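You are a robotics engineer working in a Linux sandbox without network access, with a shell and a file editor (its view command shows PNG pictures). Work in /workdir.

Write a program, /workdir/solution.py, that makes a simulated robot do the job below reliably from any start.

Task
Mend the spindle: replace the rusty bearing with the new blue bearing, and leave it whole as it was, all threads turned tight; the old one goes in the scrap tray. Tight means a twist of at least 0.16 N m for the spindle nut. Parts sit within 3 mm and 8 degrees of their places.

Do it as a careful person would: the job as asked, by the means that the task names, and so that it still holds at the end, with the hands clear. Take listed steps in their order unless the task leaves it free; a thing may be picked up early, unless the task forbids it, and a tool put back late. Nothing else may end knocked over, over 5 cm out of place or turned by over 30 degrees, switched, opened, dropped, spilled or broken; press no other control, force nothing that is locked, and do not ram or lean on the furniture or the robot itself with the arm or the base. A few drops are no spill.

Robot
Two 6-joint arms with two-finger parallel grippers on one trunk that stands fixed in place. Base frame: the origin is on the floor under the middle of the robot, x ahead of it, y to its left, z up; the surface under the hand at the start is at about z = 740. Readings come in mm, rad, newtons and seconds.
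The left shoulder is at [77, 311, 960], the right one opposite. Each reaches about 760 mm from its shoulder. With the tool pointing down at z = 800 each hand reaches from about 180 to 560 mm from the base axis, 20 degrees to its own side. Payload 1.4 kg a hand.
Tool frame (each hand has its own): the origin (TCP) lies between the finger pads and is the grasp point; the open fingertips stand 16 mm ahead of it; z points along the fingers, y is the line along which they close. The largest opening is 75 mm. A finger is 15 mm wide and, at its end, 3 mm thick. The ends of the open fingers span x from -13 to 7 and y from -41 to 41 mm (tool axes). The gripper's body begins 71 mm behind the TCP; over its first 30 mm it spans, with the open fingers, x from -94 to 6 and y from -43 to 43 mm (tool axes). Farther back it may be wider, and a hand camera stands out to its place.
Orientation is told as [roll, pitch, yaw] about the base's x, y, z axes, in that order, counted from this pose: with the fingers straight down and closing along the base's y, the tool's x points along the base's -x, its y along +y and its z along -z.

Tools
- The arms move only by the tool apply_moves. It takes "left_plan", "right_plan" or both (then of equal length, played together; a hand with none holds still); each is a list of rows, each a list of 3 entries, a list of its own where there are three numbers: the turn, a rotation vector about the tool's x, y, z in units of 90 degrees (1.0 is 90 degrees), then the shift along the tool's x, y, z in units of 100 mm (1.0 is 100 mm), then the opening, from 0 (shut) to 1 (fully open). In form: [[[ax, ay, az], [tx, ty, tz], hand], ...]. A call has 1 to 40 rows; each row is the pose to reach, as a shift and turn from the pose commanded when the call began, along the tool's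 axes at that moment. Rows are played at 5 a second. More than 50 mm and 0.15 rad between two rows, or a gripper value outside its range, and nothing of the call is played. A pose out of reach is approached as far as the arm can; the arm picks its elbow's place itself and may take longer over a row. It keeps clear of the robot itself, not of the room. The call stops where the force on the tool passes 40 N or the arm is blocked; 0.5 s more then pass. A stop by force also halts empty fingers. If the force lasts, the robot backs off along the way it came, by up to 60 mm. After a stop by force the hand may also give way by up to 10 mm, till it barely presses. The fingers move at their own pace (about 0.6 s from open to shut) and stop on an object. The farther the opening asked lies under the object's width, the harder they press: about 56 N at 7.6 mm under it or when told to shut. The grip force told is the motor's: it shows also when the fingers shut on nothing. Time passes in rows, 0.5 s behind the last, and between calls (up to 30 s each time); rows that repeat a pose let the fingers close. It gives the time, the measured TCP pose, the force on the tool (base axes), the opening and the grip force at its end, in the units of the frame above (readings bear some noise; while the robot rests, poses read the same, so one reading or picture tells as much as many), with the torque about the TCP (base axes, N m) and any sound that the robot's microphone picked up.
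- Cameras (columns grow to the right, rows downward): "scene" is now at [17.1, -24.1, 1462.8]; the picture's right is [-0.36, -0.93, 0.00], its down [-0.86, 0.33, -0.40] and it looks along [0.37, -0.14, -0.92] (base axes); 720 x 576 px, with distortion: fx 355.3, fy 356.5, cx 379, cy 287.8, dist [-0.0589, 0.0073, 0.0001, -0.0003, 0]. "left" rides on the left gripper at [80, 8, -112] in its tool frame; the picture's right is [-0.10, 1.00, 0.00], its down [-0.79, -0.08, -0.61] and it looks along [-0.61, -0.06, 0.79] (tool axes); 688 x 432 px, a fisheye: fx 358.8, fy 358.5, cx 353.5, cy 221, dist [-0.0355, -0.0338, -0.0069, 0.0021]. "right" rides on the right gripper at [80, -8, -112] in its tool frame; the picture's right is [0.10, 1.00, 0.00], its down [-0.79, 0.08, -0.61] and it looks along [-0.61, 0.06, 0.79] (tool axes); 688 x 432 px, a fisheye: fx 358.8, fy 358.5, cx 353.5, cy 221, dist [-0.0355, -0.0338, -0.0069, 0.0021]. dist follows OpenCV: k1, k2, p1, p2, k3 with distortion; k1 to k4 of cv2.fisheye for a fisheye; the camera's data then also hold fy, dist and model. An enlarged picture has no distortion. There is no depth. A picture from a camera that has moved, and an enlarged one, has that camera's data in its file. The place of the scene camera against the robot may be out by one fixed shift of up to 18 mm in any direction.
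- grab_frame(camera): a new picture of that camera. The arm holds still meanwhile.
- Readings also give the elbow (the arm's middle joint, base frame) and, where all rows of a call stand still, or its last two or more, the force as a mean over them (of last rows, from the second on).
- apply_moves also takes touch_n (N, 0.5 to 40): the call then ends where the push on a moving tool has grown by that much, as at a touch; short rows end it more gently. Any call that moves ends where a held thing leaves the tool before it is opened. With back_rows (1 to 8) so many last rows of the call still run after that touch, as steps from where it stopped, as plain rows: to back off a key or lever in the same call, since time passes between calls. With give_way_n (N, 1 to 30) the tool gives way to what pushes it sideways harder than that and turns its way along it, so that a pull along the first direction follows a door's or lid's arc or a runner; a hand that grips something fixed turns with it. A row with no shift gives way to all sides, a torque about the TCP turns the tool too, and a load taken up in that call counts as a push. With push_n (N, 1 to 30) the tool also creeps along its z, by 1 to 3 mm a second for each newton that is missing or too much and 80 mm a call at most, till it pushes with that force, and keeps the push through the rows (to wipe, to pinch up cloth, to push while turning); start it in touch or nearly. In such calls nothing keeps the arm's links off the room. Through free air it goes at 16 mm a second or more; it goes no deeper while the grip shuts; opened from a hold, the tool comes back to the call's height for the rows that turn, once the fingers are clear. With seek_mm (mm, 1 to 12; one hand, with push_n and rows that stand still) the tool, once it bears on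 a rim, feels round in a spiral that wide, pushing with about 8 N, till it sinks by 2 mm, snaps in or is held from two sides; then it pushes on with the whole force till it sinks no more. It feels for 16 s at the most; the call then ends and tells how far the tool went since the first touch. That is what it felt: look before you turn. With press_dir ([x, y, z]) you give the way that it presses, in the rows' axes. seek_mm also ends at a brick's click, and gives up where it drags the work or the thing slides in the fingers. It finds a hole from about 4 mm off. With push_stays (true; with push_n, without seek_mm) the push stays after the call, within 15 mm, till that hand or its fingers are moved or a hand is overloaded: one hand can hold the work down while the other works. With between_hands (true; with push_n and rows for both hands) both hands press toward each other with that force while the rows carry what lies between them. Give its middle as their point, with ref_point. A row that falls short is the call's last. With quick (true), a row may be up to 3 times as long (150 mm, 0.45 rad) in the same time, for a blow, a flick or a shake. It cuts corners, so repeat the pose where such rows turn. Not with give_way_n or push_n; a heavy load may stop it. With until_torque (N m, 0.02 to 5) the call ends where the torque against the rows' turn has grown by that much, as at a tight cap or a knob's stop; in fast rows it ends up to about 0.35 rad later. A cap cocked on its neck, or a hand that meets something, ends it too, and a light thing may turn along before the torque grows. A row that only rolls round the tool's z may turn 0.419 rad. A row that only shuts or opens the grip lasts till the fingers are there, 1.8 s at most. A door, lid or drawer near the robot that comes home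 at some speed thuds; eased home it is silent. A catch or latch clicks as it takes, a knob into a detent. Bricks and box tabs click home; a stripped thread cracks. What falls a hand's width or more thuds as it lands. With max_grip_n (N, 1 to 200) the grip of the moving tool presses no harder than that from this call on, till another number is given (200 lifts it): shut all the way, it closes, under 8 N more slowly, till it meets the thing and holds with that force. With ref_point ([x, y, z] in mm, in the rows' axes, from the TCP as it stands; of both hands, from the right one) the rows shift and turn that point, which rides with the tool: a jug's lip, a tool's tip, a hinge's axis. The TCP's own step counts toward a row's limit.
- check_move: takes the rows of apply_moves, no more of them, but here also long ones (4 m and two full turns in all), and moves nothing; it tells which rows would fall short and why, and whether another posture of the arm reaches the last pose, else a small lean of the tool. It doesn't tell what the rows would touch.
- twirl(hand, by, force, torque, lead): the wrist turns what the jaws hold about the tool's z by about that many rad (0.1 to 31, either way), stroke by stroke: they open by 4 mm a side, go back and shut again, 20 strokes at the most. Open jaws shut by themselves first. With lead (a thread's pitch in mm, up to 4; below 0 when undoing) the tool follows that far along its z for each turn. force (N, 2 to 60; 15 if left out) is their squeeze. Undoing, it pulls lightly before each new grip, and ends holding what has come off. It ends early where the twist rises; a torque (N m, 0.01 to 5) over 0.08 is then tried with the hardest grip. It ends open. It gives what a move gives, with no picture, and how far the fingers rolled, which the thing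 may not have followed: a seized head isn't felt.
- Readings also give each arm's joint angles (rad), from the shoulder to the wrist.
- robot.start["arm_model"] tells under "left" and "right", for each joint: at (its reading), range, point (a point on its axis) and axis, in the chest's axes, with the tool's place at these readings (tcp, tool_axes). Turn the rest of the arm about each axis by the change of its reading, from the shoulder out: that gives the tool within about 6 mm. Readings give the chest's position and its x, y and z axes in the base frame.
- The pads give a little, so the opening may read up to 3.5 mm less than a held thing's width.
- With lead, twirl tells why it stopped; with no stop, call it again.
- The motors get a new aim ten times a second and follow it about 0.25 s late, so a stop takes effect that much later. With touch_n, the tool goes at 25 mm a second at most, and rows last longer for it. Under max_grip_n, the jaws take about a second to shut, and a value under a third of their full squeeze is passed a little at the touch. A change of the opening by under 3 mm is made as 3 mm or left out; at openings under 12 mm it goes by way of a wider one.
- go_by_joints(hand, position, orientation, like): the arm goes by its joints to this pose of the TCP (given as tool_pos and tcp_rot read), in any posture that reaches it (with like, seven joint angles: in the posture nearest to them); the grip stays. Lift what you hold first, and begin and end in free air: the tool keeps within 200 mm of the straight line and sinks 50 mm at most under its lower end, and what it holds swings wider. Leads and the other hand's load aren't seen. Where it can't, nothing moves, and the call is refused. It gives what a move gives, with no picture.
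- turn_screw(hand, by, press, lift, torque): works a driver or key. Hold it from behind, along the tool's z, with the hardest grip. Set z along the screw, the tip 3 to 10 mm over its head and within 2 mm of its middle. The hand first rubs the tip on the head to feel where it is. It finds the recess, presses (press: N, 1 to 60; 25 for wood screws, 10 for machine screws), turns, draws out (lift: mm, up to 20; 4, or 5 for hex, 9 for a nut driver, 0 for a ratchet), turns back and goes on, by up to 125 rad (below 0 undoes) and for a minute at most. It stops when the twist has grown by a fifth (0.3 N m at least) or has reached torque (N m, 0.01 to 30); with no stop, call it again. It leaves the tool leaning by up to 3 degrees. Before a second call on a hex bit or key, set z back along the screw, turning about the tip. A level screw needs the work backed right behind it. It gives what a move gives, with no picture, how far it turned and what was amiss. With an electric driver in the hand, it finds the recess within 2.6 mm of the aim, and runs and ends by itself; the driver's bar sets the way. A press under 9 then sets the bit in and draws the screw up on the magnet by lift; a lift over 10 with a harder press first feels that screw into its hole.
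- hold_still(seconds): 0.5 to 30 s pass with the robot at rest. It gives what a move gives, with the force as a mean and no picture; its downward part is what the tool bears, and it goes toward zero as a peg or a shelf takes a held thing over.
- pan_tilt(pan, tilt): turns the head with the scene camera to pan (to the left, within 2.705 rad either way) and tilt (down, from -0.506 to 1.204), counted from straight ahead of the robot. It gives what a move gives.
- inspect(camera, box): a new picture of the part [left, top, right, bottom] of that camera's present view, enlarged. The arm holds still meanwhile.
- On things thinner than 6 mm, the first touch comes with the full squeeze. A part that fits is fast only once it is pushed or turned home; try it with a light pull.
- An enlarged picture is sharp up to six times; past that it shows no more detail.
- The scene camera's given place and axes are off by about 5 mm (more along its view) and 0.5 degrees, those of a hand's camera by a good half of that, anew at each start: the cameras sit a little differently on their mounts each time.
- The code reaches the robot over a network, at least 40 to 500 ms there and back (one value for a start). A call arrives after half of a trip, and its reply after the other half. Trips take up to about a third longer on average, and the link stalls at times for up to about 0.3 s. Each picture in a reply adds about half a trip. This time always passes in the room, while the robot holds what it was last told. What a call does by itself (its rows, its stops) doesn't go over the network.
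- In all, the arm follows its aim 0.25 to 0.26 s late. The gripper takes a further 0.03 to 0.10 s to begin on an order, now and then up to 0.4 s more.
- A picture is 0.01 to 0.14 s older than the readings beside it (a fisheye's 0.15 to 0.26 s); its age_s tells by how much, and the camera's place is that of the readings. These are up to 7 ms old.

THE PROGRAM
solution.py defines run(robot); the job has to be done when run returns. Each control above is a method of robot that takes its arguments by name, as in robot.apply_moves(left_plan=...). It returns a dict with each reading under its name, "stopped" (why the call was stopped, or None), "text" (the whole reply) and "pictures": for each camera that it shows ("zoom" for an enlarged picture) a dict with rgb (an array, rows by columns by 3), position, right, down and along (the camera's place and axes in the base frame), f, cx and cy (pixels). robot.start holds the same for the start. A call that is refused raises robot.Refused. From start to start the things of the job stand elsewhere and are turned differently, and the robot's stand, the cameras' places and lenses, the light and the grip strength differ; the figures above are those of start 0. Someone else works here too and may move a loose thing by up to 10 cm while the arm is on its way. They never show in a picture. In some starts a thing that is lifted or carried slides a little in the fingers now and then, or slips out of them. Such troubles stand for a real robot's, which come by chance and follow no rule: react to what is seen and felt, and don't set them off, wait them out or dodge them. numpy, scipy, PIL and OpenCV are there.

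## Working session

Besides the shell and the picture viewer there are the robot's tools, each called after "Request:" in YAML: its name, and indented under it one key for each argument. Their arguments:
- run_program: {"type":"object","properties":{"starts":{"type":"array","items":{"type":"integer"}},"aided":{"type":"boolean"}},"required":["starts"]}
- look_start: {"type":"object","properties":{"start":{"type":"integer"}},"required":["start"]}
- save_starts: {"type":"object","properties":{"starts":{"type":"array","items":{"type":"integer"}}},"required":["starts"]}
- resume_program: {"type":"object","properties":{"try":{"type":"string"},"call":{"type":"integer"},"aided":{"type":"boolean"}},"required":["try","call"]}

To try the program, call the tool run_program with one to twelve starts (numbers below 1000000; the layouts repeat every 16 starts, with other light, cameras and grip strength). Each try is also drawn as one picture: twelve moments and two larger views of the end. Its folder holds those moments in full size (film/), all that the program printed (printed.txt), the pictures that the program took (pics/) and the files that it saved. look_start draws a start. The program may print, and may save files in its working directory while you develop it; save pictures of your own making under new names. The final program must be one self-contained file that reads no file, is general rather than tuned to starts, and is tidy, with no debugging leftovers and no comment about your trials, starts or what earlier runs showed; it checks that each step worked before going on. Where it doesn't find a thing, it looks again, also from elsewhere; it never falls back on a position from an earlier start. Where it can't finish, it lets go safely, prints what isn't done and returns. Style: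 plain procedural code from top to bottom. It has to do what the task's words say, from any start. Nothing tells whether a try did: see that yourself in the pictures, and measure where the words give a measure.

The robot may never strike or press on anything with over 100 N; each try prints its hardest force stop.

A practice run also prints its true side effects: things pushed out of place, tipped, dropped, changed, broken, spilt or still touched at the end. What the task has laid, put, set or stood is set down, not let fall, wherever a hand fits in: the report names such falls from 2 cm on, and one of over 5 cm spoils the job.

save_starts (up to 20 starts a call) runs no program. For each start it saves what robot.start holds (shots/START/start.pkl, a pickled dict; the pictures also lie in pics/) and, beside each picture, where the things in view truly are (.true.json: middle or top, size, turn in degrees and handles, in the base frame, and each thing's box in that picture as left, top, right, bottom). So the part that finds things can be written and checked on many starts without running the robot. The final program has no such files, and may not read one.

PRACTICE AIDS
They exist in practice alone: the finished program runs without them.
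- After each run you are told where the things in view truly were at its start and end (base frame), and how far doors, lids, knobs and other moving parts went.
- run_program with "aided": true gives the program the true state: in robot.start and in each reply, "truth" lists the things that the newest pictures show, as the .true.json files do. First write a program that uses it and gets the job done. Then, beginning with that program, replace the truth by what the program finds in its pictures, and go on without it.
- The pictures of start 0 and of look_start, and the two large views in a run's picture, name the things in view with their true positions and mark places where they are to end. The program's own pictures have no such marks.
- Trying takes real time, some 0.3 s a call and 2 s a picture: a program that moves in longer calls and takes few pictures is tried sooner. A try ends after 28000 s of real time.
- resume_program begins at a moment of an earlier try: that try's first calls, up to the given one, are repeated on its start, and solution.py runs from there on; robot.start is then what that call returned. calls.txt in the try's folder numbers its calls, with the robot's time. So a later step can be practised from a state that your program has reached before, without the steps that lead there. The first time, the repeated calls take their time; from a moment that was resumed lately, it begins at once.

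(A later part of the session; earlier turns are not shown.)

```bash
cd /workdir/dev; ls; cat build.sh; wc -l src/*; cat src/a_vision.py
```

```text
base0.py
build.sh
bundle.py
cam.py
dbg.py
geo.py
hooks.py
kin.py
kin2.py
lib1.py
lib2.py
mk.sh
replay.py
src
surveys.py
t_plan.py
t_survey.py
vis.py
#!/bin/bash
# build.sh [final]
cd /workdir/dev
if [ "$1" = final ]; then cat src/[a-z]_*.py > ../solution.py; else cat src/[a-z]_*.py hooks.py > ../solution.py; fi
python3 -m pyflakes ../solution.py 2>/dev/null; python3 -m py_compile ../solution.py && wc -l ../solution.py
  425 src/a_vision.py
  178 src/b_arm.py
  160 src/c_bench.py
  255 src/d_look.py
  481 src/e_task.py
 1499 total
"""Mends the spindle: takes it apart, lays the rusty bearing in the scrap tray and builds it up with the new one.

The head camera maps the bench.  The hand cameras fit models of the parts to the edges in their pictures; the fixed
spindle serves as the landmark by which the arms' soft joints are corrected.
Lengths are in mm.  Poses are 4 x 4 matrices; a thing's pose has its origin in the middle of its foot, with z up.
"""
import itertools

import cv2
import numpy as np
from numpy.linalg import inv, norm
from scipy.spatial import ConvexHull
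from scipy.spatial.transform import Rotation


class Mishap(Exception):
    """A step went wrong in a way that another try may mend."""


class Unfinished(Exception):
    """The job can't go on."""


# ---------------------------------------------------------------- poses

UP = np.array([0.0, 0.0, 1.0])
DOWN = np.diag([-1.0, 1.0, -1.0])


def rigid(rotation=np.eye(3), shift=(0, 0, 0)):
    pose = np.eye(4)
    pose[:3, :3], pose[:3, 3] = rotation, shift
    return pose


def apply(pose, points):
    return np.asarray(points, float) @ pose[:3, :3].T + pose[:3, 3]


def turn(vector):
    return Rotation.from_rotvec(vector).as_matrix()


def about(pivot, vector, shift=(0, 0, 0)):
    """The motion that turns about a pivot and then shifts."""
    rotation = turn(vector)
    return rigid(rotation, pivot - rotation @ pivot + shift)


def spun(pose, pivot, degrees, rise=0.0):
    return about(pivot, UP * np.radians(degrees), UP * rise) @ pose


def raised(pose, height):
    return rigid(shift=UP * height) @ pose


def facing(point, yaw, lean, tool_point=(0, 0, 0)):
    """The tool pose, fingers down and leaning forward, that brings a point of the tool to a point in the room."""
    rotation = Rotation.from_euler('xyz', [0, -lean, yaw], degrees=True).as_matrix() @ DOWN
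    return rigid(rotation, point - rotation @ tool_point)


def heading(pose):
    return np.degrees(np.arctan2(-pose[0, 1], pose[1, 1]))


def tilt(pose):
    return np.degrees(np.arccos(np.clip(pose[2, 2], -1, 1)))


def wrapped(degrees, period=360):
    return (degrees + period / 2) % period - period / 2


def apart(a, b):
    return norm(a[:2] - b[:2])


def difference(goal, pose):
    return np.append(Rotation.from_matrix(goal[:3, :3] @ pose[:3, :3].T).as_rotvec(), goal[:3, 3] - pose[:3, 3])


def line(start, goal, pace):
    gap = difference(goal, start)
    count = int(np.ceil(max(1, norm(gap[3:]) / pace, norm(gap[:3]) / 0.135)))
    return [about(start[:3, 3], gap[:3] * k / count, gap[3:] * k / count) @ start for k in range(1, count + 1)]


def arc(start, pivot, degrees, rise=0.0):
    count = int(np.ceil(max(1, abs(degrees) / 6.5)))
    return [spun(start, pivot, degrees * k / count, rise * k / count) for k in range(1, count + 1)]


# ---------------------------------------------------------------- models of the things

def shape(faces=(), rings=(), lines=(), hulls=()):
    """Turned faces (x, y, r0, z0, r1, z1), ring edges (x, y, r, z), straight edges, and the planes of convex blocks."""
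    return {'faces': list(faces), 'rings': list(rings), 'lines': list(lines), 'hulls': list(hulls)}


def joined(*shapes):
    return {key: [item for one in shapes for item in one[key]] for key in shapes[0]}


def lathe(profile, rings, z=0.0, x=0.0, y=0.0):
    faces = [(x, y, a[0], a[1] + z, b[0], b[1] + z) for a, b in zip(profile, profile[1:])]
    return shape(faces, [(x, y, r, height + z) for r, height in rings])


def loop(points):
    return [(points[k - 1], points[k]) for k in range(len(points))]


def two_flats(radius, half_width, z):
    angle = np.linspace(-1, 1, 5) * np.arcsin(half_width / radius)
    angle = np.append(angle, angle + np.pi)
    return np.column_stack([radius * np.cos(angle), radius * np.sin(angle), z + 0 * angle])


def box(xs, ys, zs):
    return np.array([(x, y, z) for x in xs for y in ys for z in zs], float)


def cylinder(radius, height):
    return np.array([(r * np.cos(a), r * np.sin(a), z)
                     for r in (radius, radius / 2) for a in np.arange(16) * np.pi / 8 for z in (0, height)])


def slab(x, y, low, top, rounding):
    """A flat box, without the edges at its rounded corners."""
    lines = []
    for a, b in loop(np.array([(-x, -y), (x, -y), (x, y), (-x, y)])):
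        inset = rounding * (b - a) / norm(b - a)
        lines += [((*(a + inset), z), (*(b - inset), z)) for z in (low, top)]
    inside = box((0.05 - x, x - 0.05), (0.05 - y, y - 0.05), (low + 0.05, top - 0.05))
    return shape(lines=lines, hulls=[ConvexHull(inside).equations])


def stand_shape():
    """The plate with its bolts and the bare shaft."""
    plate = slab(41.45, 59.8, 0.4, 11.2, 2.5)
    bolts = [lathe([(5.05, 12), (5.05, 15.6), (0, 15.6)], [(5.05, 12), (4.85, 15.6)], 0, x, y)
             for x in (-30, 30) for y in (-48, 48)]
    steps = [(22.95, 12), (22.95, 23.5), (18.93, 23.5), (18.93, 32.4), (13, 32.4), (13, 41.7), (9.9, 41.7),
             (9.9, 88.35), (8.9, 89.4), (0, 89.4)]
    column = lathe(steps, [steps[k] for k in (0, 1, 2, 3, 5, 7, 8)])
    low, top = two_flats(8.35, 6.3, 89.4), two_flats(8.35, 6.3, 110.9)
    key = shape(lines=loop(top) + [(low[k], top[k]) for k in (0, 4, 5, 9)],
                hulls=[ConvexHull(np.vstack([low, top]) * (0.99, 0.99, 0.9995)).equations])
    thread = lathe([(5.9, 110.9), (5.9, 122.5), (4.95, SHAFT_TOP), (0, SHAFT_TOP)], [(4.95, SHAFT_TOP)])
    return joined(plate, *bolts, column, key, thread)


def bearing_shape(z=0.0):
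    return lathe([(11, 12), (11, 0), (21, 0), (21, 11.2), (20.6, 12), (11, 12)],
                 [(21, 0.8), (21, 11.2), (17.7, 12), (12.85, 12), (11, 12), (11, 0), (17.7, 0), (12.85, 0)], z)


def spacer_shape(z=0.0):
    return lathe([(11, 24), (11, 0), (14, 0), (14, 23.6), (13.6, 24), (11, 24)],
                 [(14, 0.4), (14, 23.6), (11, 24), (11, 0)], z)


def housing_shape(z=0.0):
    return lathe([(21.3, 50), (21.3, 0.35), (26.95, 0.35), (26.95, 54.1), (26.2, 55.1), (17.6, 55.1), (17.6, 50), (21.3, 50)],
                 [(26.85, 0.35), (26.95, 54.1), (26.2, 55.1), (17.6, 55.1), (21.3, 0.35)], z)


def pulley_shape(z=0.0):
    wheel = lathe([(0, 0), (13, 0), (13, 6.9), (25, 6.9), (25, 8.9), (19, 12), (19, 18), (25, 21), (25, 23), (0, 23)],
                  [(13, 0), (25, 6.9), (25, 8.9), (25, 21), (25, 23)], z)
    return joined(wheel, shape(lines=loop(two_flats(8.9, 6.8, z)) + loop(two_flats(8.9, 6.8, z + 23))))


def nut_shape(z=0.0):
    return lathe([(6.3, 13), (6.3, 0.2), (15.9, 0.2), (15.9, 12.8), (15, 13), (6.3, 13)],
                 [(15.9, 0.2), (15.9, 12.8), (6.3, 13), (6.3, 0.2)], z)


def finger_edges(width):
    ends = [((-10.2, -0.2, 8), (-43.4, 1.8, -29)), ((5, 0.3, 16), (-2, 0.3, 16)), ((6, 0.3, 16), (6, 2, 16)),
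            ((7, 3.2, 12), (7, 7.6, -12.4)), ((7, 7.6, -12.4), (7.3, 21.9, -47))]
    return shape(lines=[(np.array(edge) + (0, width / 2, 0)) * (1, side, 1) for edge in ends for side in (-1, 1)])


def gripper_blocks(width):
    """The corners of convex blocks that enclose the fingers, the gripper's body and its camera."""
    tip, knee, root = box((-6, 7), (0, 3.5), [16.5]), box((-30, 8), (0, 8.5), [-12]), box((-80, 9), (1, 32), [-72])
    fingers = [(np.vstack(ends) + (0, width / 2, 0)) * (1, side, 1) for ends in ((tip, knee), (knee, root)) for side in (-1, 1)]
    return fingers + [box((-94, 9), (-70, 70), (-68, -100)), box((9, 110), (-30, 30), (-92, -135))]


def gripper_shape(width):
    return shape(hulls=[ConvexHull(corners).equations for corners in gripper_blocks(width)[:-1]])


def gripper_points(width):
    """Points spread through the gripper's blocks, for checks of clearance."""
    points = []
    for corners in gripper_blocks(width):
        cube = corners[np.lexsort(corners.T)].reshape(2, 2, 2, 3)
        for axis in range(3):
            ends = np.take(cube, 0, axis), np.take(cube, 1, axis)
            cube = np.linspace(*ends, int(norm(ends[1] - ends[0], axis=-1).max() / 11) + 2, axis=axis)
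        points.append(cube.reshape(-1, 3))
    return np.vstack(points)


SHAFT_TOP = 124.3
PITCH = 1.75
STAND = stand_shape()
STAND_BLOCKS = [box((-42, 42), (-60, 60), (0, 11.2)), cylinder(23, 33), cylinder(10, 111), cylinder(6, SHAFT_TOP)]
TRAY = slab(75, 55, 0.5, 25.5, 9)
TRAY_FLOOR = 4.0
TRAY_BLOCKS = ([box((-75, 75), (-55, 55), (0, TRAY_FLOOR))]
               + [box((71 * side, 75 * side), (-55, 55), (0, 26)) for side in (-1, 1)]
               + [box((-75, 75), (51 * side, 55 * side), (0, 26)) for side in (-1, 1)])


def new_part(name, make, radius, height, seat, tips):
    """A part whose foot sits at the height of seat, and which the fingertips hold at the height of tips over its foot."""
    return {'name': name, 'make': make, 'body': make(), 'radius': radius, 'height': height, 'seat': seat, 'tips': tips,
            'block': cylinder(radius, height), 'pose': None, 'seated': False, 'lost': False, 'rusty': False}


def spindle_parts():
    """The parts from the bottom up."""
    return [new_part('lower bearing', bearing_shape, 21, 12, 42, 2), new_part('spacer', spacer_shape, 14, 24, 54, 5),
            new_part('upper bearing', bearing_shape, 21, 12, 78, 2), new_part('housing', housing_shape, 27, 55, 40, 27),
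            new_part('pulley', pulley_shape, 25, 23, 90, 6.3), new_part('nut', nut_shape, 16, 14, 114, 2)]


def middle(part):
    return apply(part['pose'], UP * part['height'] / 2)


# ---------------------------------------------------------------- fitting models to pictures

def camera_pose(picture):
    u, _, v = np.linalg.svd(np.array([picture['right'], picture['down'], picture['along']]).T)
    return rigid(u @ v, picture['position'])


def pixels(picture, points):
    """Where points given in the camera's axes show in its picture."""
    x, y, z = points[..., 0], points[..., 1], points[..., 2]
    k = picture.get('dist')
    if picture.get('model') == 'fisheye':
        radius = np.hypot(x, y) + 1e-9
        angle = np.minimum(np.arctan2(radius, z), 1.35)
        scale = angle * np.polyval([k[3], k[2], k[1], k[0], 1], angle ** 2) / radius
    else:
        scale = 1 / np.maximum(z, 1.0)
        if k is not None:
            scale = scale * np.polyval([k[1], k[0], 1], (x * x + y * y) * scale ** 2)
    return np.stack([picture['f'] * x * scale + picture['cx'],
                     picture.get('fy', picture['f']) * y * scale + picture['cy']], -1)


def colours(picture, camera, points):
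    """The picture's colours at a grid of points in the room; NaN where they lie outside it."""
    uv = pixels(picture, apply(inv(camera), points)).astype(np.float32)
    image = cv2.GaussianBlur(picture['rgb'].astype(np.float32), (0, 0), 0.7) + 4
    return cv2.remap(image, uv[..., 0], uv[..., 1], cv2.INTER_LINEAR, borderValue=[np.nan] * 3)


def hidden(points, eye, body):
    """Which points the body hides from the eye, all in the body's axes."""
    ray = eye - points
    near = 0.6 / norm(ray, axis=1)[:, None]
    hit = np.zeros(len(points), bool)
    with np.errstate(divide='ignore', invalid='ignore'):
        if body['faces']:
            x, y, r0, z0, r1, z1 = np.array(body['faces'], float).T
            px, py, pz = points[:, :1] - x, points[:, 1:2] - y, points[:, 2:] - z0
            dx, dy, dz = ray[:, :1], ray[:, 1:2], ray[:, 2:]
            flat = z0 == z1
            t = -pz / dz
            r = np.hypot(px + t * dx, py + t * dy)
            hit |= (flat & (t > near) & (t < 1) & ((r - r0) * (r - r1) < 0)).any(1)
            slope = np.where(flat, 0, (r1 - r0) / (z1 - z0))
            r, dr = r0 + slope * pz, slope * dz
            a, b, c = dx * dx + dy * dy - dr * dr, px * dx + py * dy - r * dr, px * px + py * py - r * r
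            root = np.sqrt(b * b - a * c - 1e-3 * np.abs(a))
            for t in ((-b - root) / a, (-b + root) / a):
                along = (pz + t * dz) / (z1 - z0)
                hit |= (~flat & (t > near) & (t < 1) & (along > 0) & (along < 1)).any(1)
        for planes in body['hulls']:
            rate = ray @ planes[:, :3].T
            t = -(points @ planes[:, :3].T + planes[:, 3]) / rate
            enter = np.maximum(np.where(rate < 0, t, -np.inf).max(1), near[:, 0])
            hit |= enter < np.minimum(np.where(rate >= 0, t, np.inf).min(1), 1)
    return hit


def in_sight(points, screens):
    """Which points no screen (a body and its pose) hides, all in the camera's axes."""
    seen = np.ones(len(points), bool)
    for body, pose in screens:
        back = inv(pose)
        seen &= ~hidden(apply(back, points), back[:3, 3], body)
    return seen


def edge_points(body, eye, spacing):
    """Points on the body's edges and outlines, with the edges' directions."""
    points, tangents = [], []
    for x, y, r, z in body['rings']:
        angle = np.linspace(0, 2 * np.pi, max(12, int(2 * np.pi * r / spacing)), endpoint=False)
        cos, sin = np.cos(angle), np.sin(angle)
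        points.append(np.stack([x + r * cos, y + r * sin, z + 0 * cos], 1))
        tangents.append(np.stack([-sin, cos, 0 * cos], 1))
    lines = list(body['lines'])
    for x, y, r0, z0, r1, z1 in body['faces']:
        away = np.hypot(eye[0] - x, eye[1] - y)
        if r0 == r1 and z1 - z0 > 3 and away > r0:
            for side in (-1, 1):
                angle = np.arctan2(eye[1] - y, eye[0] - x) + side * np.arccos(r0 / away)
                u, v = x + r0 * np.cos(angle), y + r0 * np.sin(angle)
                lines.append(((u, v, z0), (u, v, z1)))
    for a, b in np.array(lines, float):
        count = max(2, int(norm(b - a) / spacing))
        points.append(a + (np.arange(count)[:, None] + 0.5) / count * (b - a))
        tangents.append(np.tile((b - a) / norm(b - a), (count, 1)))
    return np.vstack(points), np.vstack(tangents)


def visible_edges(picture, body, pose, screens, step):
    """The body's edge points that show, some pixels apart, in the camera's axes, with their pixels and normals."""
    spacing = step * max(norm(pose[:3, 3]), 80) / picture['f']
    points, tangents = edge_points(body, inv(pose)[:3, 3], spacing)
    points, tangents = apply(pose, points), tangents @ pose[:3, :3].T
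    uv = pixels(picture, points)
    height, width = picture['rgb'].shape[:2]
    keep = (uv > 3).all(1) & (uv < (width - 4, height - 4)).all(1) & (points[:, 2] > 10)
    keep[keep] = in_sight(points[keep], [(body, pose), *screens])
    points, tangents, uv = points[keep], tangents[keep], uv[keep]
    along = pixels(picture, points + 0.1 * tangents) - uv
    along /= norm(along, axis=1)[:, None] + 1e-12
    return points, uv, along[:, ::-1] * (1, -1)


def gradients(picture, blur):
    """The colour gradient's tensor (xx, xy, yy) at every pixel."""
    store = picture.setdefault('gradients', {})
    if blur not in store:
        image = cv2.GaussianBlur(picture['rgb'].astype(np.float32), (0, 0), blur)
        level = cv2.GaussianBlur(image.mean(2), (0, 0), 8)[..., None] + 0.3 * image.mean()
        gx, gy = (cv2.Sobel(image, cv2.CV_32F, *order, scale=blur / 8) / level for order in ((1, 0), (0, 1)))
        store[blur] = np.dstack([(gx * gx).mean(2), (gx * gy).mean(2), (gy * gy).mean(2)])
    return store[blur]


def edge_strength(picture, blur, uv, normals):
    """How sharply the picture changes across, and not along, each edge at the pixels uv (points by trials)."""
    uv = uv.astype(np.float32)
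    xx, xy, yy = np.moveaxis(cv2.remap(gradients(picture, blur), uv[..., 0], uv[..., 1], cv2.INTER_LINEAR), -1, 0)
    nx, ny = normals[:, :1], normals[:, 1:]
    across = xx * nx * nx + 2 * xy * nx * ny + yy * ny * ny
    return np.sqrt(np.maximum(across - 3 * (xx + yy - across), 0))


def search(picture, body, pose, screens, reach):
    """The best shifts of the body's outline within so many pixels, as poses."""
    points, uv, normals = visible_edges(picture, body, pose, screens, 14)
    if len(points) < 12:
        return []
    steps = np.arange(-reach, reach + 1, max(2, reach / 40))
    grid = np.stack(np.meshgrid(steps, steps), -1).reshape(-1, 2)
    strength = edge_strength(picture, 2.5, uv[:, None] + grid, normals)
    score = (strength / (strength + 0.03)).mean(0).reshape(len(steps), -1).astype(np.float32)
    peaks = np.flatnonzero(score >= cv2.dilate(score, np.ones((5, 5))))
    scale = points[:, 2].mean() / picture['f']
    return [rigid(shift=(*shift * scale, 0)) @ pose for shift in grid[peaks[np.argsort(-score.ravel()[peaks])[:3]]]]


def refine(picture, body, pose, prior, pivot, axes, spread, screens):
    """Draws the body's edges onto the picture's.  The pose may leave the prior by a turn about the pivot and a shift,
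    both along the given axes, with the given spread.  Gives the pose and the share of edge points that were found."""
    for window in (14, 9, 6, 4, 3, 2, 2):
        points, uv, normals = visible_edges(picture, body, pose, screens, 7)
        if len(points) < 12:
            return pose, 0.0
        offsets = np.arange(-2 * window, 2 * window + 0.1, max(0.5, window / 8))
        trials = uv[:, None] + offsets[:, None] * normals[:, None]
        strength = edge_strength(picture, 2.5 if window > 6 else 1.2, trials, normals)
        before, here, after = strength[:, :-2], strength[:, 1:-1], strength[:, 2:]
        peak = (here > before) & (here >= after)
        between = np.where(peak, 0.5 * (after - before) / np.maximum(2 * here - before - after, 1e-9), 0)
        found = offsets[1:-1] + (offsets[1] - offsets[0]) * between
        worth = peak * here ** 2 / (here ** 2 + 0.025 ** 2)
        motion = pose @ inv(prior)
        centre = apply(motion, pivot)
        state = np.append(Rotation.from_matrix(motion[:3, :3]).as_rotvec() @ axes, (centre - pivot) @ axes)
        moves = [np.cross(axis, points - centre) for axis in axes.T] + list(axes.T)
        slope = np.stack([((pixels(picture, points + 1e-4 * move) - uv) * normals).sum(1) * 1e4 for move in moves], 1)
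        change, rows = np.zeros(6), np.arange(len(points))
        for _ in range(6):
            miss = found - (slope @ change)[:, None]
            match = worth / (1 + (miss / (0.6 * window)) ** 2) ** 2
            best = match.argmax(1)
            weight = match[rows, best] / (1.5 * window) ** 2
            change = np.linalg.solve(slope.T @ (weight[:, None] * slope) + np.diag(spread ** -2.0),
                                     slope.T @ (weight * found[rows, best]) - state / spread ** 2)
        pose = about(centre, axes @ change[:3], axes @ change[3:]) @ pose
    return pose, (worth * np.exp(-(miss / 2.0) ** 2)).max(1).sum() / max(len(points), 60)


def fit(picture, camera, body, guess, spread, screens=(), reach=0, pivot=None):
    """The body's pose near a guess, and how well it shows (0 to 1).  The camera, the guess, the screens, the pivot and
    the spread of turn and shift are all given in one frame."""
    eye = inv(camera)
    prior, screens = eye @ guess, [(screen, eye @ pose) for screen, pose in screens]
    pivot = apply(eye, guess[:3, 3] if pivot is None else pivot)
    starts = [prior] + (search(picture, body, prior, screens, reach) if reach else [])
    pose, share = best_fit(refine(picture, body, start, prior, pivot, eye[:3, :3], np.array(spread), screens)
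                           for start in starts)
    return camera @ pose, share


def best_fit(fits):
    return max(fits, key=lambda result: result[1], default=(None, 0.0))
```

```bash
cd /workdir/dev; cat src/b_arm.py src/c_bench.py
```

```text
# ---------------------------------------------------------------- the arms

JOINTS = [0, 1, 3, 4, 5, 6]
JOINT_MARGINS = np.array([0.05, 0.05, 0.3, 0.04, 0.05, 0.05])
FRICTION = np.array([4, 11.5, 8.5, 5.5, 7.5, 6.5]) / 1000
SHAKE = np.outer([0, 2, -2, 1.7, -1.7, 1.4, -1.4, 1.1, -1.1, 0.8, -0.8, 0], FRICTION * (1, 1, -1, -1, 1, 1))
WIDEST = 75.0
GRIP_N = 40


def arm_chain(start, side):
    model = start['arm_model'][side]
    chest = rigid(np.array(start['chest axes']).T, start['chest position'])
    axes = np.array(model['axis'])[JOINTS] @ chest[:3, :3].T
    tool = rigid(Rotation.from_matrix(np.array(model['tool_axes']).T).as_matrix(), model['tcp'])
    return {'points': apply(chest, np.array(model['point'])[JOINTS]), 'axes': axes / norm(axes, axis=1)[:, None],
            'at': np.array(model['at'])[JOINTS], 'range': np.array(model['range'])[JOINTS].T, 'tool': chest @ tool}


def forward(chain, joints):
    """The tool's pose, and how its turn and shift change with each joint."""
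    pose, points, axes = np.eye(4), [], []
    rotations = turn(chain['axes'] * (joints - chain['at'])[:, None])
    for point, axis, rotation in zip(chain['points'], chain['axes'], rotations):
        points.append(pose[:3, :3] @ point + pose[:3, 3])
        axes.append(pose[:3, :3] @ axis)
        pose = pose @ rigid(rotation, point - rotation @ point)
    pose = pose @ chain['tool']
    return pose, np.hstack([axes, np.cross(axes, pose[:3, 3] - points)]).T


def inverse(chain, goal, joints):
    """The joints that give a pose, and how far (mm) they fall short of it."""
    weight = np.array([250, 250, 250, 1, 1, 1.0])
    for _ in range(25):
        pose, slope = forward(chain, joints)
        gap, slope = difference(goal, pose) * weight, slope * weight[:, None]
        if norm(gap) < 0.01:
            break
        change = np.linalg.solve(slope.T @ slope + (4 + norm(gap) ** 2) * np.eye(6), slope.T @ gap)
        joints = np.clip(joints + change, *chain['range'])
    return joints, norm(gap)


def new_hand(robot, side):
    """A hand's state.  error: six offsets of the joints and a shift, from the readings to the true pose, with their
    covariance doubt; sag: how far the joints rest from their aim; mount: the camera's pose and held: the held part's
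    pose, both in the tool's frame."""
    hand = {'side': side, 'chain': arm_chain(robot.start, side), 'opening': 1.0, 'part': None, 'held': None,
            'mount': None, 'calibrated': False, 'parked': False, 'sag': np.zeros(6), 'error': np.zeros(9),
            'doubt': np.diag([0.01, 0.01, 0.01, 0.02, 0.03, 0.04, 10, 10, 10]) ** 2}
    note(hand, robot.start)
    hand['aim'] = hand['read']
    return hand


def note(hand, reply):
    side = hand['side']
    read = rigid(Rotation.from_euler('xyz', reply[side + '_tcp_rot']).as_matrix() @ DOWN, reply[side + '_tool_pos'])
    joints = inverse(hand['chain'], read, np.array(reply[side + '_joint angles'])[JOINTS])[0]
    hand.update(read=read, joints=joints, width=reply[side + '_gripper_width'], twist=reply[side + '_wrist_torque'][2])


def true_pose(hand, joints):
    return rigid(shift=hand['error'][6:]) @ forward(hand['chain'], joints + hand['error'][:6])[0]


def where(hand):
    return true_pose(hand, hand['joints'])


def joints_for(hand, pose, joints):
    offsets, shift = hand['error'][:6], hand['error'][6:]
    joints, short = inverse(hand['chain'], rigid(shift=-shift) @ pose, joints + offsets)
    return joints - offsets, short


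def reachable(hand, *poses):
    low, high = hand['chain']['range']
    joints = hand['chain']['at']
    for pose in poses:
        joints, short = joints_for(hand, pose, joints)
        if short > 0.5 or (joints < low + JOINT_MARGINS).any() or (joints > high - JOINT_MARGINS).any():
            return False
    return True


def outward(hand, point):
    """The heading from the hand's shoulder to a point."""
    x, y = point[:2] - hand['chain']['points'][0, :2]
    return np.degrees(np.arctan2(y, x))


def learn(hand, pose):
    """Corrects the hand's error by a seen pose of the tool (a Kalman step)."""
    slope = np.hstack([forward(hand['chain'], hand['joints'] + hand['error'][:6])[1], np.eye(6)[:, 3:]])
    doubt = hand['doubt'] + np.diag([0.0015] * 6 + [0.5] * 3) ** 2
    gain = doubt @ slope.T @ inv(slope @ doubt @ slope.T + np.diag([0.002] * 3 + [0.2] * 3) ** 2)
    hand['error'] = hand['error'] + gain @ difference(pose, where(hand))
    hand['doubt'] = doubt - gain @ slope @ doubt


def send(robot, hand, aims, openings, **options):
    """Plays one call of rows.  Tells whether it was stopped, and notices a part that has left the fingers."""
    rows = []
    for aim, opening in zip(aims, openings):
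        change = inv(hand['aim']) @ aim
        spin = Rotation.from_matrix(change[:3, :3]).as_rotvec() / (np.pi / 2)
        rows.append([spin.tolist(), (change[:3, 3] / 100).tolist(), float(opening)])
    reply = robot.apply_moves(**{hand['side'] + '_plan': rows}, **options)
    note(hand, reply)
    hand['aim'] = hand['read'] if reply['stopped'] else aims[-1]
    part = hand['part']
    if part and (hand['width'] < 2 * part['radius'] - 8 or 'left the tool' in (reply['stopped'] or '')):
        part.update(pose=where(hand) @ hand['held'], lost=True)
        hand['part'] = None
        raise Mishap(f"the {part['name']} slipped out of the fingers")
    return bool(reply['stopped'])


def play(robot, hand, poses, shake=False, **options):
    """Leads the tool through true poses, each joint aimed ahead by its friction and sag.  A fading shake at the end
    frees the joints of their friction.  Tells whether a stop that was asked for came."""
    chain, joints = hand['chain'], hand['joints']
    lead = np.clip(inverse(chain, hand['aim'], joints)[0] - joints - hand['sag'], -FRICTION, FRICTION)
    targets = []
    for pose in poses:
        before, joints = joints, joints_for(hand, pose, joints)[0]
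        lead = np.clip(lead + 8 * (joints - before), -FRICTION, FRICTION)
        targets.append(joints + lead)
    if shake:
        targets[-1:] = joints + SHAKE
    aims = [hand['aim']]
    for target in targets:
        aims += line(aims[-1], forward(chain, target + hand['sag'])[0], 45)
    for first in range(1, len(aims), 40):
        if send(robot, hand, aims[first:first + 40], [hand['opening']] * 40, **options):
            if not options:
                raise Mishap(f"the {hand['side']} hand met something")
            return True
    return False


def move(robot, hand, goal, pace=12, shake=False):
    play(robot, hand, line(where(hand), goal, pace), shake)


def settle(robot, hand, goal, near=1.0, pace=8):
    """Brings the tool to a pose in free air, to within about so many mm."""
    for attempt in range(9):
        move(robot, hand, goal, pace, shake=True)
        miss = norm(difference(goal, where(hand)) * (60, 60, 30, 1, 1, 0.6))
        gap = joints_for(hand, goal, hand['joints'])[0] - hand['joints']
        hand['sag'] = np.clip(hand['sag'] + (0.7 if miss > 3 else 0.35) * gap, -2.5 * FRICTION, 2.5 * FRICTION)
        if miss < near * (1 + 0.15 * attempt):
            return
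    if miss > 5:
        raise Mishap(f"the {hand['side']} hand doesn't get to its place")


def touch_down(robot, hand, goal):
    """Lowers the tool through a pose, in steps that press with a few newtons at most, until it is borne."""
    for _ in range(8):
        before = where(hand)[2, 3]
        move(robot, hand, raised(goal, min(before, goal[2, 3]) - 6 - goal[2, 3]), 4, shake=True)
        if before - where(hand)[2, 3] < 1.5:
            return
    raise Mishap('nothing bears the part')


def jaws(robot, hand, width, grip=GRIP_N):
    """Eases the arm where it stands, then opens or shuts the fingers."""
    before, hand['opening'] = hand['opening'], min(1.0, width / WIDEST)
    aim = forward(hand['chain'], hand['joints'] + hand['sag'])[0]
    aims = line(hand['aim'], aim, 45)
    send(robot, hand, aims + [aim] * 2, [before] * len(aims) + [hand['opening']] * 2, max_grip_n=grip)


# ---------------------------------------------------------------- the map of the bench

CELL = 2.0
MAP_CORNER = np.array([130.0, -640.0])
MAP = MAP_CORNER + CELL * np.moveaxis(np.mgrid[:360, :640], 0, -1)
ROUGH_LEVEL = 740.0
ROBOT_SHELF = box((100, 160), (-430, 430), [900])


def map_at(level):
    return np.dstack([MAP, np.full(MAP.shape[:2], level)])


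def look_up(grid, points):
    index = np.clip(np.round((points[..., :2] - MAP_CORNER) / CELL).astype(int), 0, np.array(grid.shape) - 1)
    return grid[index[..., 0], index[..., 1]]


def footprint(points):
    """The cells within the convex outline of points."""
    corners = np.round((points[:, :2] - MAP_CORNER) / CELL).astype(np.int32)[:, ::-1].copy()
    return cv2.fillConvexPoly(np.zeros(MAP.shape[:2], np.uint8), cv2.convexHull(corners), 1) > 0


def disc(radius):
    size = 2 * int(radius / CELL) + 1
    return cv2.getStructuringElement(cv2.MORPH_ELLIPSE, (size, size))


def grown(mask, radius):
    return cv2.dilate(mask.astype(np.uint8), disc(radius)) > 0


def shrunk(mask, radius):
    return ~grown(~mask, radius)


def depth_in(mask):
    return CELL * cv2.distanceTransform(mask.astype(np.uint8), cv2.DIST_L2, 5)


def patches(mask, least):
    """The mask's connected patches of at least that area, the largest first."""
    _, labels, stats, _ = cv2.connectedComponentsWithStats(mask.astype(np.uint8))
    areas = stats[1:, cv2.CC_STAT_AREA] * CELL ** 2
    return [labels == k + 1 for k in np.argsort(-areas) if areas[k] >= least]


def on_shaft(job, part):
    return part['pose'] is not None and apart(part['pose'][:3, 3], job['place'][:3, 3]) < 12


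def resting(job, but=None):
    """The parts that lie at a known place."""
    away = [hand['part'] for hand in job['hands']] + [but]
    return [part for part in job['parts'] if not part['lost'] and not any(part is other for other in away)]


def blocks(job, but=None, spindle=True):
    """The corners of convex blocks round all that is known to stand on the bench."""
    found = [apply(job['place'], block) for block in STAND_BLOCKS if spindle]
    found += [apply(job['tray'], block) for block in TRAY_BLOCKS if job['tray'] is not None]
    return found + [apply(part['pose'], part['block']) for part in resting(job, but) if spindle or not on_shaft(job, part)]


def heights(job, margin, but=None, spindle=True):
    """How high it is at every cell, each thing widened by a margin.  Large unknown things count as steep hills."""
    grid = job['level'] + np.minimum(3 * depth_in(job['tall']), 300)
    for block in blocks(job, but, spindle) + [ROBOT_SHELF]:
        grid = np.maximum(grid, footprint(block) * block[:, 2].max())
    return cv2.dilate(grid.astype(np.float32), disc(margin))


def shortfall(grid, pose, points):
    """How far a pose would have to rise for points that ride with it to clear the map."""
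    points = apply(pose, points)
    return (look_up(grid, points) - points[:, 2]).max()


def contrast(image):
    """How much each cell differs from the bench's own colour, which may drift slowly across the map; over 1 is much."""
    image = np.log(image)
    before_robot = (np.abs(MAP - (470, 0)) < (140, 400)).all(2)
    usual = np.nanmedian(image[before_robot], axis=0)
    for _ in range(3):
        change = np.nan_to_num(image - usual, nan=9)
        unlike = np.maximum(np.abs(change).max(2) / 0.19, np.ptp(change, axis=2) / 0.11)
        weight = cv2.GaussianBlur((unlike < 1).astype(np.float32), (0, 0), 25)[..., None]
        usual = cv2.GaussianBlur(np.where(unlike[..., None] < 1, image, 0), (0, 0), 25) / (weight + 1e-9)
    return unlike


def find_tray(job, picture):
    """Notes the tray's pose if all of it shows in the picture."""
    camera = camera_pose(picture)
    red, green, blue = np.moveaxis(colours(picture, camera, map_at(job['level'] + 13)), -1, 0)
    for patch in patches(grown((red > 1.7 * green) & (red > 1.7 * blue), 2), 9000):
        centre, size, angle = cv2.minAreaRect(MAP[patch].astype(np.float32))
        if 145 < max(size) < 200 and 105 < min(size) < 160:
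            yaw = angle if size[0] > size[1] else angle + 90
            job['tray'] = rigid(turn(UP * np.radians(yaw)), (*centre, job['level']))
            return


def map_bench(job, picture):
    """Notes the bare bench, large things such as the leaflet, and parts that are gone from their places.  Gives the
    places of small unknown things."""
    camera = camera_pose(picture)
    unlike = contrast(colours(picture, camera, map_at(job['level'])))
    pieces = patches(shrunk(unlike < 1, 4) & (MAP[..., 0] > 200), 20000)
    if not pieces:
        return []
    for part in resting(job):
        if not on_shaft(job, part) and (unlike[footprint(apply(part['pose'], part['block']))] < 1).mean() > 0.7:
            part['lost'] = True
    bench = footprint(MAP[pieces[0]])
    unknown = bench & (unlike > 1) & (unlike < 40)
    eye = camera[:3, 3]
    for block in blocks(job):
        shadow = eye + (block - eye) * (eye[2] - job['level']) / (eye[2] - block[:, 2:])
        unknown &= ~grown(footprint(shadow), 7)
    job['tall'] = np.zeros_like(bench)
    for patch in patches(grown(shrunk(grown(unknown, 6), 42), 36), 10000):
        job['tall'] |= footprint(MAP[unknown & grown(patch, 18)])
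    job['bench'], job['bare'] = bench, bench & ~job['tall'] & ~grown(shrunk(unknown, 2), 2)
    marked = unknown & (unlike > 2) & ~grown(job['tall'], 6) & shrunk(bench, 6)
    return [np.append(MAP[patch].mean(0), job['level'] + 8) for patch in patches(shrunk(grown(marked, 8), 10), 40)]


def scene_picture(job):
    return job['robot'].grab_frame(camera='scene')['pictures']['scene']


def enlarged(job, picture, point):
    """A new picture of the scene camera, enlarged round a point."""
    size = np.array(picture['rgb'].shape[1::-1])
    corner = np.clip(pixels(picture, apply(inv(camera_pose(picture)), point)) - size / 10, 0, size * 0.8).astype(int)
    return job['robot'].inspect(camera='scene', box=[*corner.tolist(), *(corner + size // 5).tolist()])['pictures']['zoom']


def spindle_body(job):
    return joined(STAND, *[part['make'](part['seat']) for part in job['parts'] if part['seated']])


def find_spindle(job, picture):
    """Tries the spindle's model on the green things in view, the nearest first, and notes its pose."""
    red, green, blue = np.moveaxis(colours(picture, camera_pose(picture), map_at(ROUGH_LEVEL + 65)), -1, 0)
    spots = [MAP[patch].mean(0) for patch in patches((green > 1.6 * red) & (green > 1.15 * blue), 500)]
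    body = spindle_body(job)
    for x, y in sorted(spots, key=norm)[:4]:
        zoom = enlarged(job, picture, (x, y, ROUGH_LEVEL + 50))
        guesses = [rigid(turn(UP * yaw), (x + 5, y, ROUGH_LEVEL)) for yaw in np.radians(np.arange(-80, 100, 20))]
        pose, share = best_fit(fit(zoom, camera_pose(zoom), body, guess, [0.01, 0.01, 0.2, 20, 20, 20], reach=60)
                               for guess in guesses)
        if share > 0.45:
            job['place'], job['level'] = rigid(turn(UP * np.radians(heading(pose))), pose[:3, 3]), pose[2, 3]
            return True
    return False
```

```bash
cd /workdir/dev; cat src/d_look.py
```

```text
# ---------------------------------------------------------------- ways through the air

SAFE_HEIGHT = 55
LEANS = (15, 20, 10, 25, 5, 30, 0, 35, -10, -20)
YAWS = (0, 20, -20, 40, -40, 60, -60, 80, -80)


def airspace(job):
    return np.maximum(heights(job, 14), job['level'] + SAFE_HEIGHT) + 9


def riders(width, part=None, held=None):
    """Points of the gripper and of the part in it."""
    return np.vstack([gripper_points(width)] + ([apply(held, part['block'])] if part else []))


def hovering(air, pose, points):
    return raised(pose, max(0, shortfall(air, pose, points)))


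def travel(job, hand, goal):
    """Lifts the tool clear and brings it over everything to the goal, or as low over the goal as is clear."""
    air, points, start = airspace(job), riders(hand['width'], hand['part'], hand['held']), where(hand)
    pace = 14 if hand['part'] else 24
    last = joints_for(hand, goal, hand['chain']['at'])[0]
    steps = np.linspace(0, 1, len(line(start, goal, pace)) + 1)
    path = [rigid(true_pose(hand, hand['joints'] + s * (last - hand['joints']))[:3, :3],
                  start[:3, 3] + s * (goal - start)[:3, 3]) for s in steps[:-1]] + [goal]
    needed = np.array([max(0, shortfall(air, pose, points)) for pose in path])
    lifts = (needed - pace * np.abs(np.subtract.outer(*[np.arange(len(path))] * 2))).max(1)
    path = [raised(pose, lift) for pose, lift in zip(path, lifts)]
    hand['parked'] = False
    play(job['robot'], hand, line(start, path[0], 10) + path[1:] + line(path[-1], raised(goal, needed[-1]), 12), shake=True)


def parking(hand):
    side = 1 if hand['side'] == 'left' else -1
    return facing(np.array([250, 470 * side, 1025]), 20 * side, 0)


def park(job, hand):
    if not hand['parked']:
        if job['bench'] is None:
            move(job['robot'], hand, parking(hand), 24)
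        else:
            travel(job, hand, parking(hand))
        hand['parked'] = True


def make_room(job, hand):
    for other in job['hands']:
        if other is not hand:
            park(job, other)


def viewpoint(job, hand, point, yaws=YAWS):
    """A pose in free air from which the hand's camera sees a point before the fingers."""
    air, points = airspace(job), riders(WIDEST)
    for distance, lean, yaw in itertools.product((280, 340, 400, 460), (15, 25, 5, 35), yaws):
        pose = facing(point, outward(hand, point) + yaw, lean, (80 - 0.42 * distance, 0, 0.906 * distance - 112))
        if shortfall(air, raised(pose, -20), points) <= 0 and reachable(hand, pose):
            return pose
    return None


# ---------------------------------------------------------------- looking with the hands

SHOWS = 0.4


def photo(job, hand, box=(210, 0, 490, 280)):
    return job['robot'].inspect(camera=hand['side'], box=list(box))['pictures']['zoom']


def eye(hand):
    return where(hand) @ hand['mount']


def screens(job, hand=None, but=None, spindle=True):
    """The known things, each with its pose, that may hide something from a camera."""
    found = [(part['body'], part['pose']) for part in resting(job, but) if spindle or not part['seated']]
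    found += [(STAND, job['place'])] if spindle else []
    if hand:
        found.append((gripper_shape(hand['width']), where(hand)))
        found += [(hand['part']['body'], where(hand) @ hand['held'])] if hand['part'] else []
    return found


def sight(job, hand, picture, turns=0.02, shifts=3, reach=20):
    """Corrects the hand's pose by the spindle in its picture."""
    tool = where(hand)
    pose, share = fit(picture, eye(hand), spindle_body(job), job['place'], [turns] * 3 + [shifts] * 3,
                      screens(job, hand, spindle=False), reach, tool[:3, 3])
    if share < SHOWS:
        raise Mishap(f"the {hand['side']} hand doesn't see the spindle")
    learn(hand, job['place'] @ inv(pose) @ tool)


def calibrate(job, hand):
    """Finds where the hand's camera sits from the fingers in its picture, and the arm's error from the spindle."""
    for count, yaws in enumerate((YAWS, (40, 20, 0), (-40, -20, 0))):
        pose = viewpoint(job, hand, job['place'][:3, 3] + 60 * UP, yaws)
        if pose is None:
            raise Unfinished(f"the {hand['side']} hand finds no view of the spindle")
        travel(job, hand, pose)
        if hand['mount'] is None:
            picture = photo(job, hand, (210, 100, 490, 380))
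            given = inv(hand['read']) @ camera_pose(picture)
            fingers, share = fit(picture, given, finger_edges(hand['width']), np.eye(4), [0.004] * 3 + [3] * 3, reach=30)
            if share < SHOWS:
                continue
            hand['mount'] = inv(fingers) @ given
        sight(job, hand, photo(job, hand), 0.06, 10, 60 if hand['calibrated'] else 160)
        hand['calibrated'] = True
    if not hand['calibrated']:
        raise Mishap(f"the {hand['side']} camera doesn't see its fingers")


def note_pose(job, part, pose):
    part.update(pose=pose, lost=False)
    seat = job['place'][2, 3] + part['seat']
    part['seated'] = on_shaft(job, part) and abs(pose[2, 3] - seat) < 2.5 and tilt(pose) < 6


def look_at(job, hand, part, close=True):
    """Notes a part's pose anew from the hand's picture, which it gives.  Unless the noted pose is known to be close,
    the part may lie some way off and otherwise."""
    picture = photo(job, hand)
    if on_shaft(job, part):
        part['seated'] = False
        sight(job, hand, picture)
        pose, share = fit(picture, eye(hand), part['body'], part['pose'], [0.03, 0.03, 0.1, 1.5, 1.5, 2],
                          screens(job, hand, part), 15)
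    elif close:
        pose, share = fit(picture, eye(hand), part['body'], part['pose'], [0.03, 0.03, 0.1, 3, 3, 3],
                          screens(job, hand, part), 25)
    else:
        pose, share = recognise(job, part, picture, eye(hand), [part['pose']] + lying_poses(job, part, middle(part)), 30, hand)
    if share < SHOWS:
        part['lost'] = True
        raise Mishap(f"the {part['name']} isn't where it was")
    note_pose(job, part, pose)
    return picture


def check_hold(job, hand, picture):
    """Notes how the part sits in the fingers."""
    part, gripper = hand['part'], [(gripper_shape(hand['width']), np.eye(4))]
    pose, share = fit(picture, hand['mount'], part['body'], hand['held'], [0.03, 0.15, 0.1, 3, 2, 3], gripper, 40, (0, 0, 10))
    if share < SHOWS:
        raise Mishap(f"the {part['name']} doesn't show in the fingers")
    hand['held'] = pose


def is_rusty(job, picture, camera, part, pose):
    """Whether a bearing's seal, on the side towards the camera, is brown rather than blue."""
    angle = np.linspace(0, 2 * np.pi, 60)
    top = part['height'] * (apply(inv(pose), camera[:3, 3])[2] > 0)
    ring = apply(pose, np.column_stack([15.3 * np.cos(angle), 15.3 * np.sin(angle), top + 0 * angle]))
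    seen = in_sight(apply(inv(camera), ring), [(body, inv(camera) @ at) for body, at in screens(job, but=part)])
    red, _, blue = colours(picture, camera, ring[None])[0].T
    return np.nanmedian(((blue - red) / (blue + red))[seen if seen.any() else ~seen]) < 0.05


def looks_bare(job, hand, site):
    """Whether nothing lies on the bench round a site, as far as the hand's camera sees it."""
    points, camera = map_at(job['level'])[norm(MAP - site[:2], axis=2) < 50], eye(hand)
    seen = np.ones(len(points), bool)
    for shift in np.vstack([np.eye(3), -np.eye(3)]) * 5:
        seen &= in_sight(apply(inv(camera), points + shift), [(body, inv(camera) @ at) for body, at in screens(job, hand)])
    colour = np.log(colours(photo(job, hand), camera, points[None])[0])
    colour = colour[seen & np.isfinite(colour[:, 0])]
    if len(colour) < 50:
        return True
    usual = np.median(colour, axis=0)
    return (np.abs(colour - usual).max(1) > 0.35).mean() < 0.02 and usual[0] < usual[1] + 0.3


# ---------------------------------------------------------------- looking for things

def lying_poses(job, part, spot):
    """The ways in which a part may lie with its middle over a spot: on its foot, on its head or on its side."""
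    step = 30 if part['name'] == 'pulley' else 180
    ways = [(0, yaw, part['height'] / 2) for yaw in range(0, 180, step)]
    if part['name'] in ('pulley', 'housing'):
        ways += [(180, yaw, part['height'] / 2) for yaw in range(0, 180, step)]
    ways += [(90, yaw, part['radius']) for yaw in range(0, 360 if part['name'] in ('pulley', 'housing') else 180, 30)]
    return [rigid(Rotation.from_euler('xyz', [0, over, yaw], degrees=True).as_matrix(), (*spot[:2], job['level'] + height))
            @ rigid(shift=-UP * part['height'] / 2) for over, yaw, height in ways]


def recognise(job, part, picture, camera, guesses, slack, hand=None):
    """The best fit of a part that isn't another known part.  A part on its side has to show more clearly."""
    hiding, others = screens(job, hand, part), [other for other in resting(job, part) if not on_shaft(job, other)]
    reach = slack * picture['f'] / norm(guesses[0][:3, 3] - camera[:3, 3])
    fits = []
    for guess in guesses:
        pose, share = fit(picture, camera, part['body'], guess, [0.04, 0.04, 0.3, slack, slack, 4], hiding, reach,
                          apply(guess, UP * part['height'] / 2))
        if all(norm(pose[:3, 3] - other['pose'][:3, 3]) > 15 for other in others):
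            fits.append((pose, share * (0.85 if 45 < tilt(pose) < 135 else 1)))
    pose, share = best_fit(fits)
    if share > SHOWS and 'bearing' in part['name'] and is_rusty(job, picture, camera, part, pose) != part['rusty']:
        return pose, 0.0
    return pose, share


def shaft_poses(job, part):
    """The poses in which a part may hang on the shaft."""
    lifts = [z for z in np.arange(part['seat'], SHAFT_TOP + 4, 4)]
    return [raised(job['place'], z) for z in lifts]


def survey(job):
    """Parks the hands, maps the bench from the head and looks for the lost parts."""
    for hand in job['hands']:
        park(job, hand)
    picture = scene_picture(job)
    find_tray(job, picture)
    spots = map_bench(job, picture)
    zooms = [enlarged(job, picture, spot) for spot in spots[:6]]
    for part in job['parts']:
        if part['lost']:
            pose, share = best_fit(recognise(job, part, zoom, camera_pose(zoom), lying_poses(job, part, spot), 25)
                                   for spot, zoom in zip(spots, zooms))
            if share > SHOWS:
                note_pose(job, part, pose)


def seek(job, part):
    """Looks for a lost part from the head, then with a hand where the head can't see."""
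    survey(job)
    if not part['lost']:
        return
    hand, centre = job['hands'][0], job['place'][:3, 3]
    places = [(centre + 80 * UP, shaft_poses(job, part), 2)]
    for angle in np.radians([0, 60, -60, 120, -120, 180]):
        spot = centre + 70 * np.array([np.cos(angle), np.sin(angle), 0])
        places.append((spot, lying_poses(job, part, spot), 45))
    if job['tray'] is not None:
        places += [(spot, lying_poses(job, part, spot), 45) for spot in apply(job['tray'], [(-30, 0, 0), (30, 0, 0)])]
    for spot, guesses, slack in places:
        pose = viewpoint(job, hand, spot)
        if pose is not None:
            travel(job, hand, pose)
            picture = photo(job, hand)
            if slack < 5:
                sight(job, hand, picture)
            pose, share = recognise(job, part, picture, eye(hand), guesses, slack, hand)
            if share > SHOWS + 0.1:
                note_pose(job, part, pose)
                return
    raise Mishap(f"the {part['name']} is nowhere to be seen")
```

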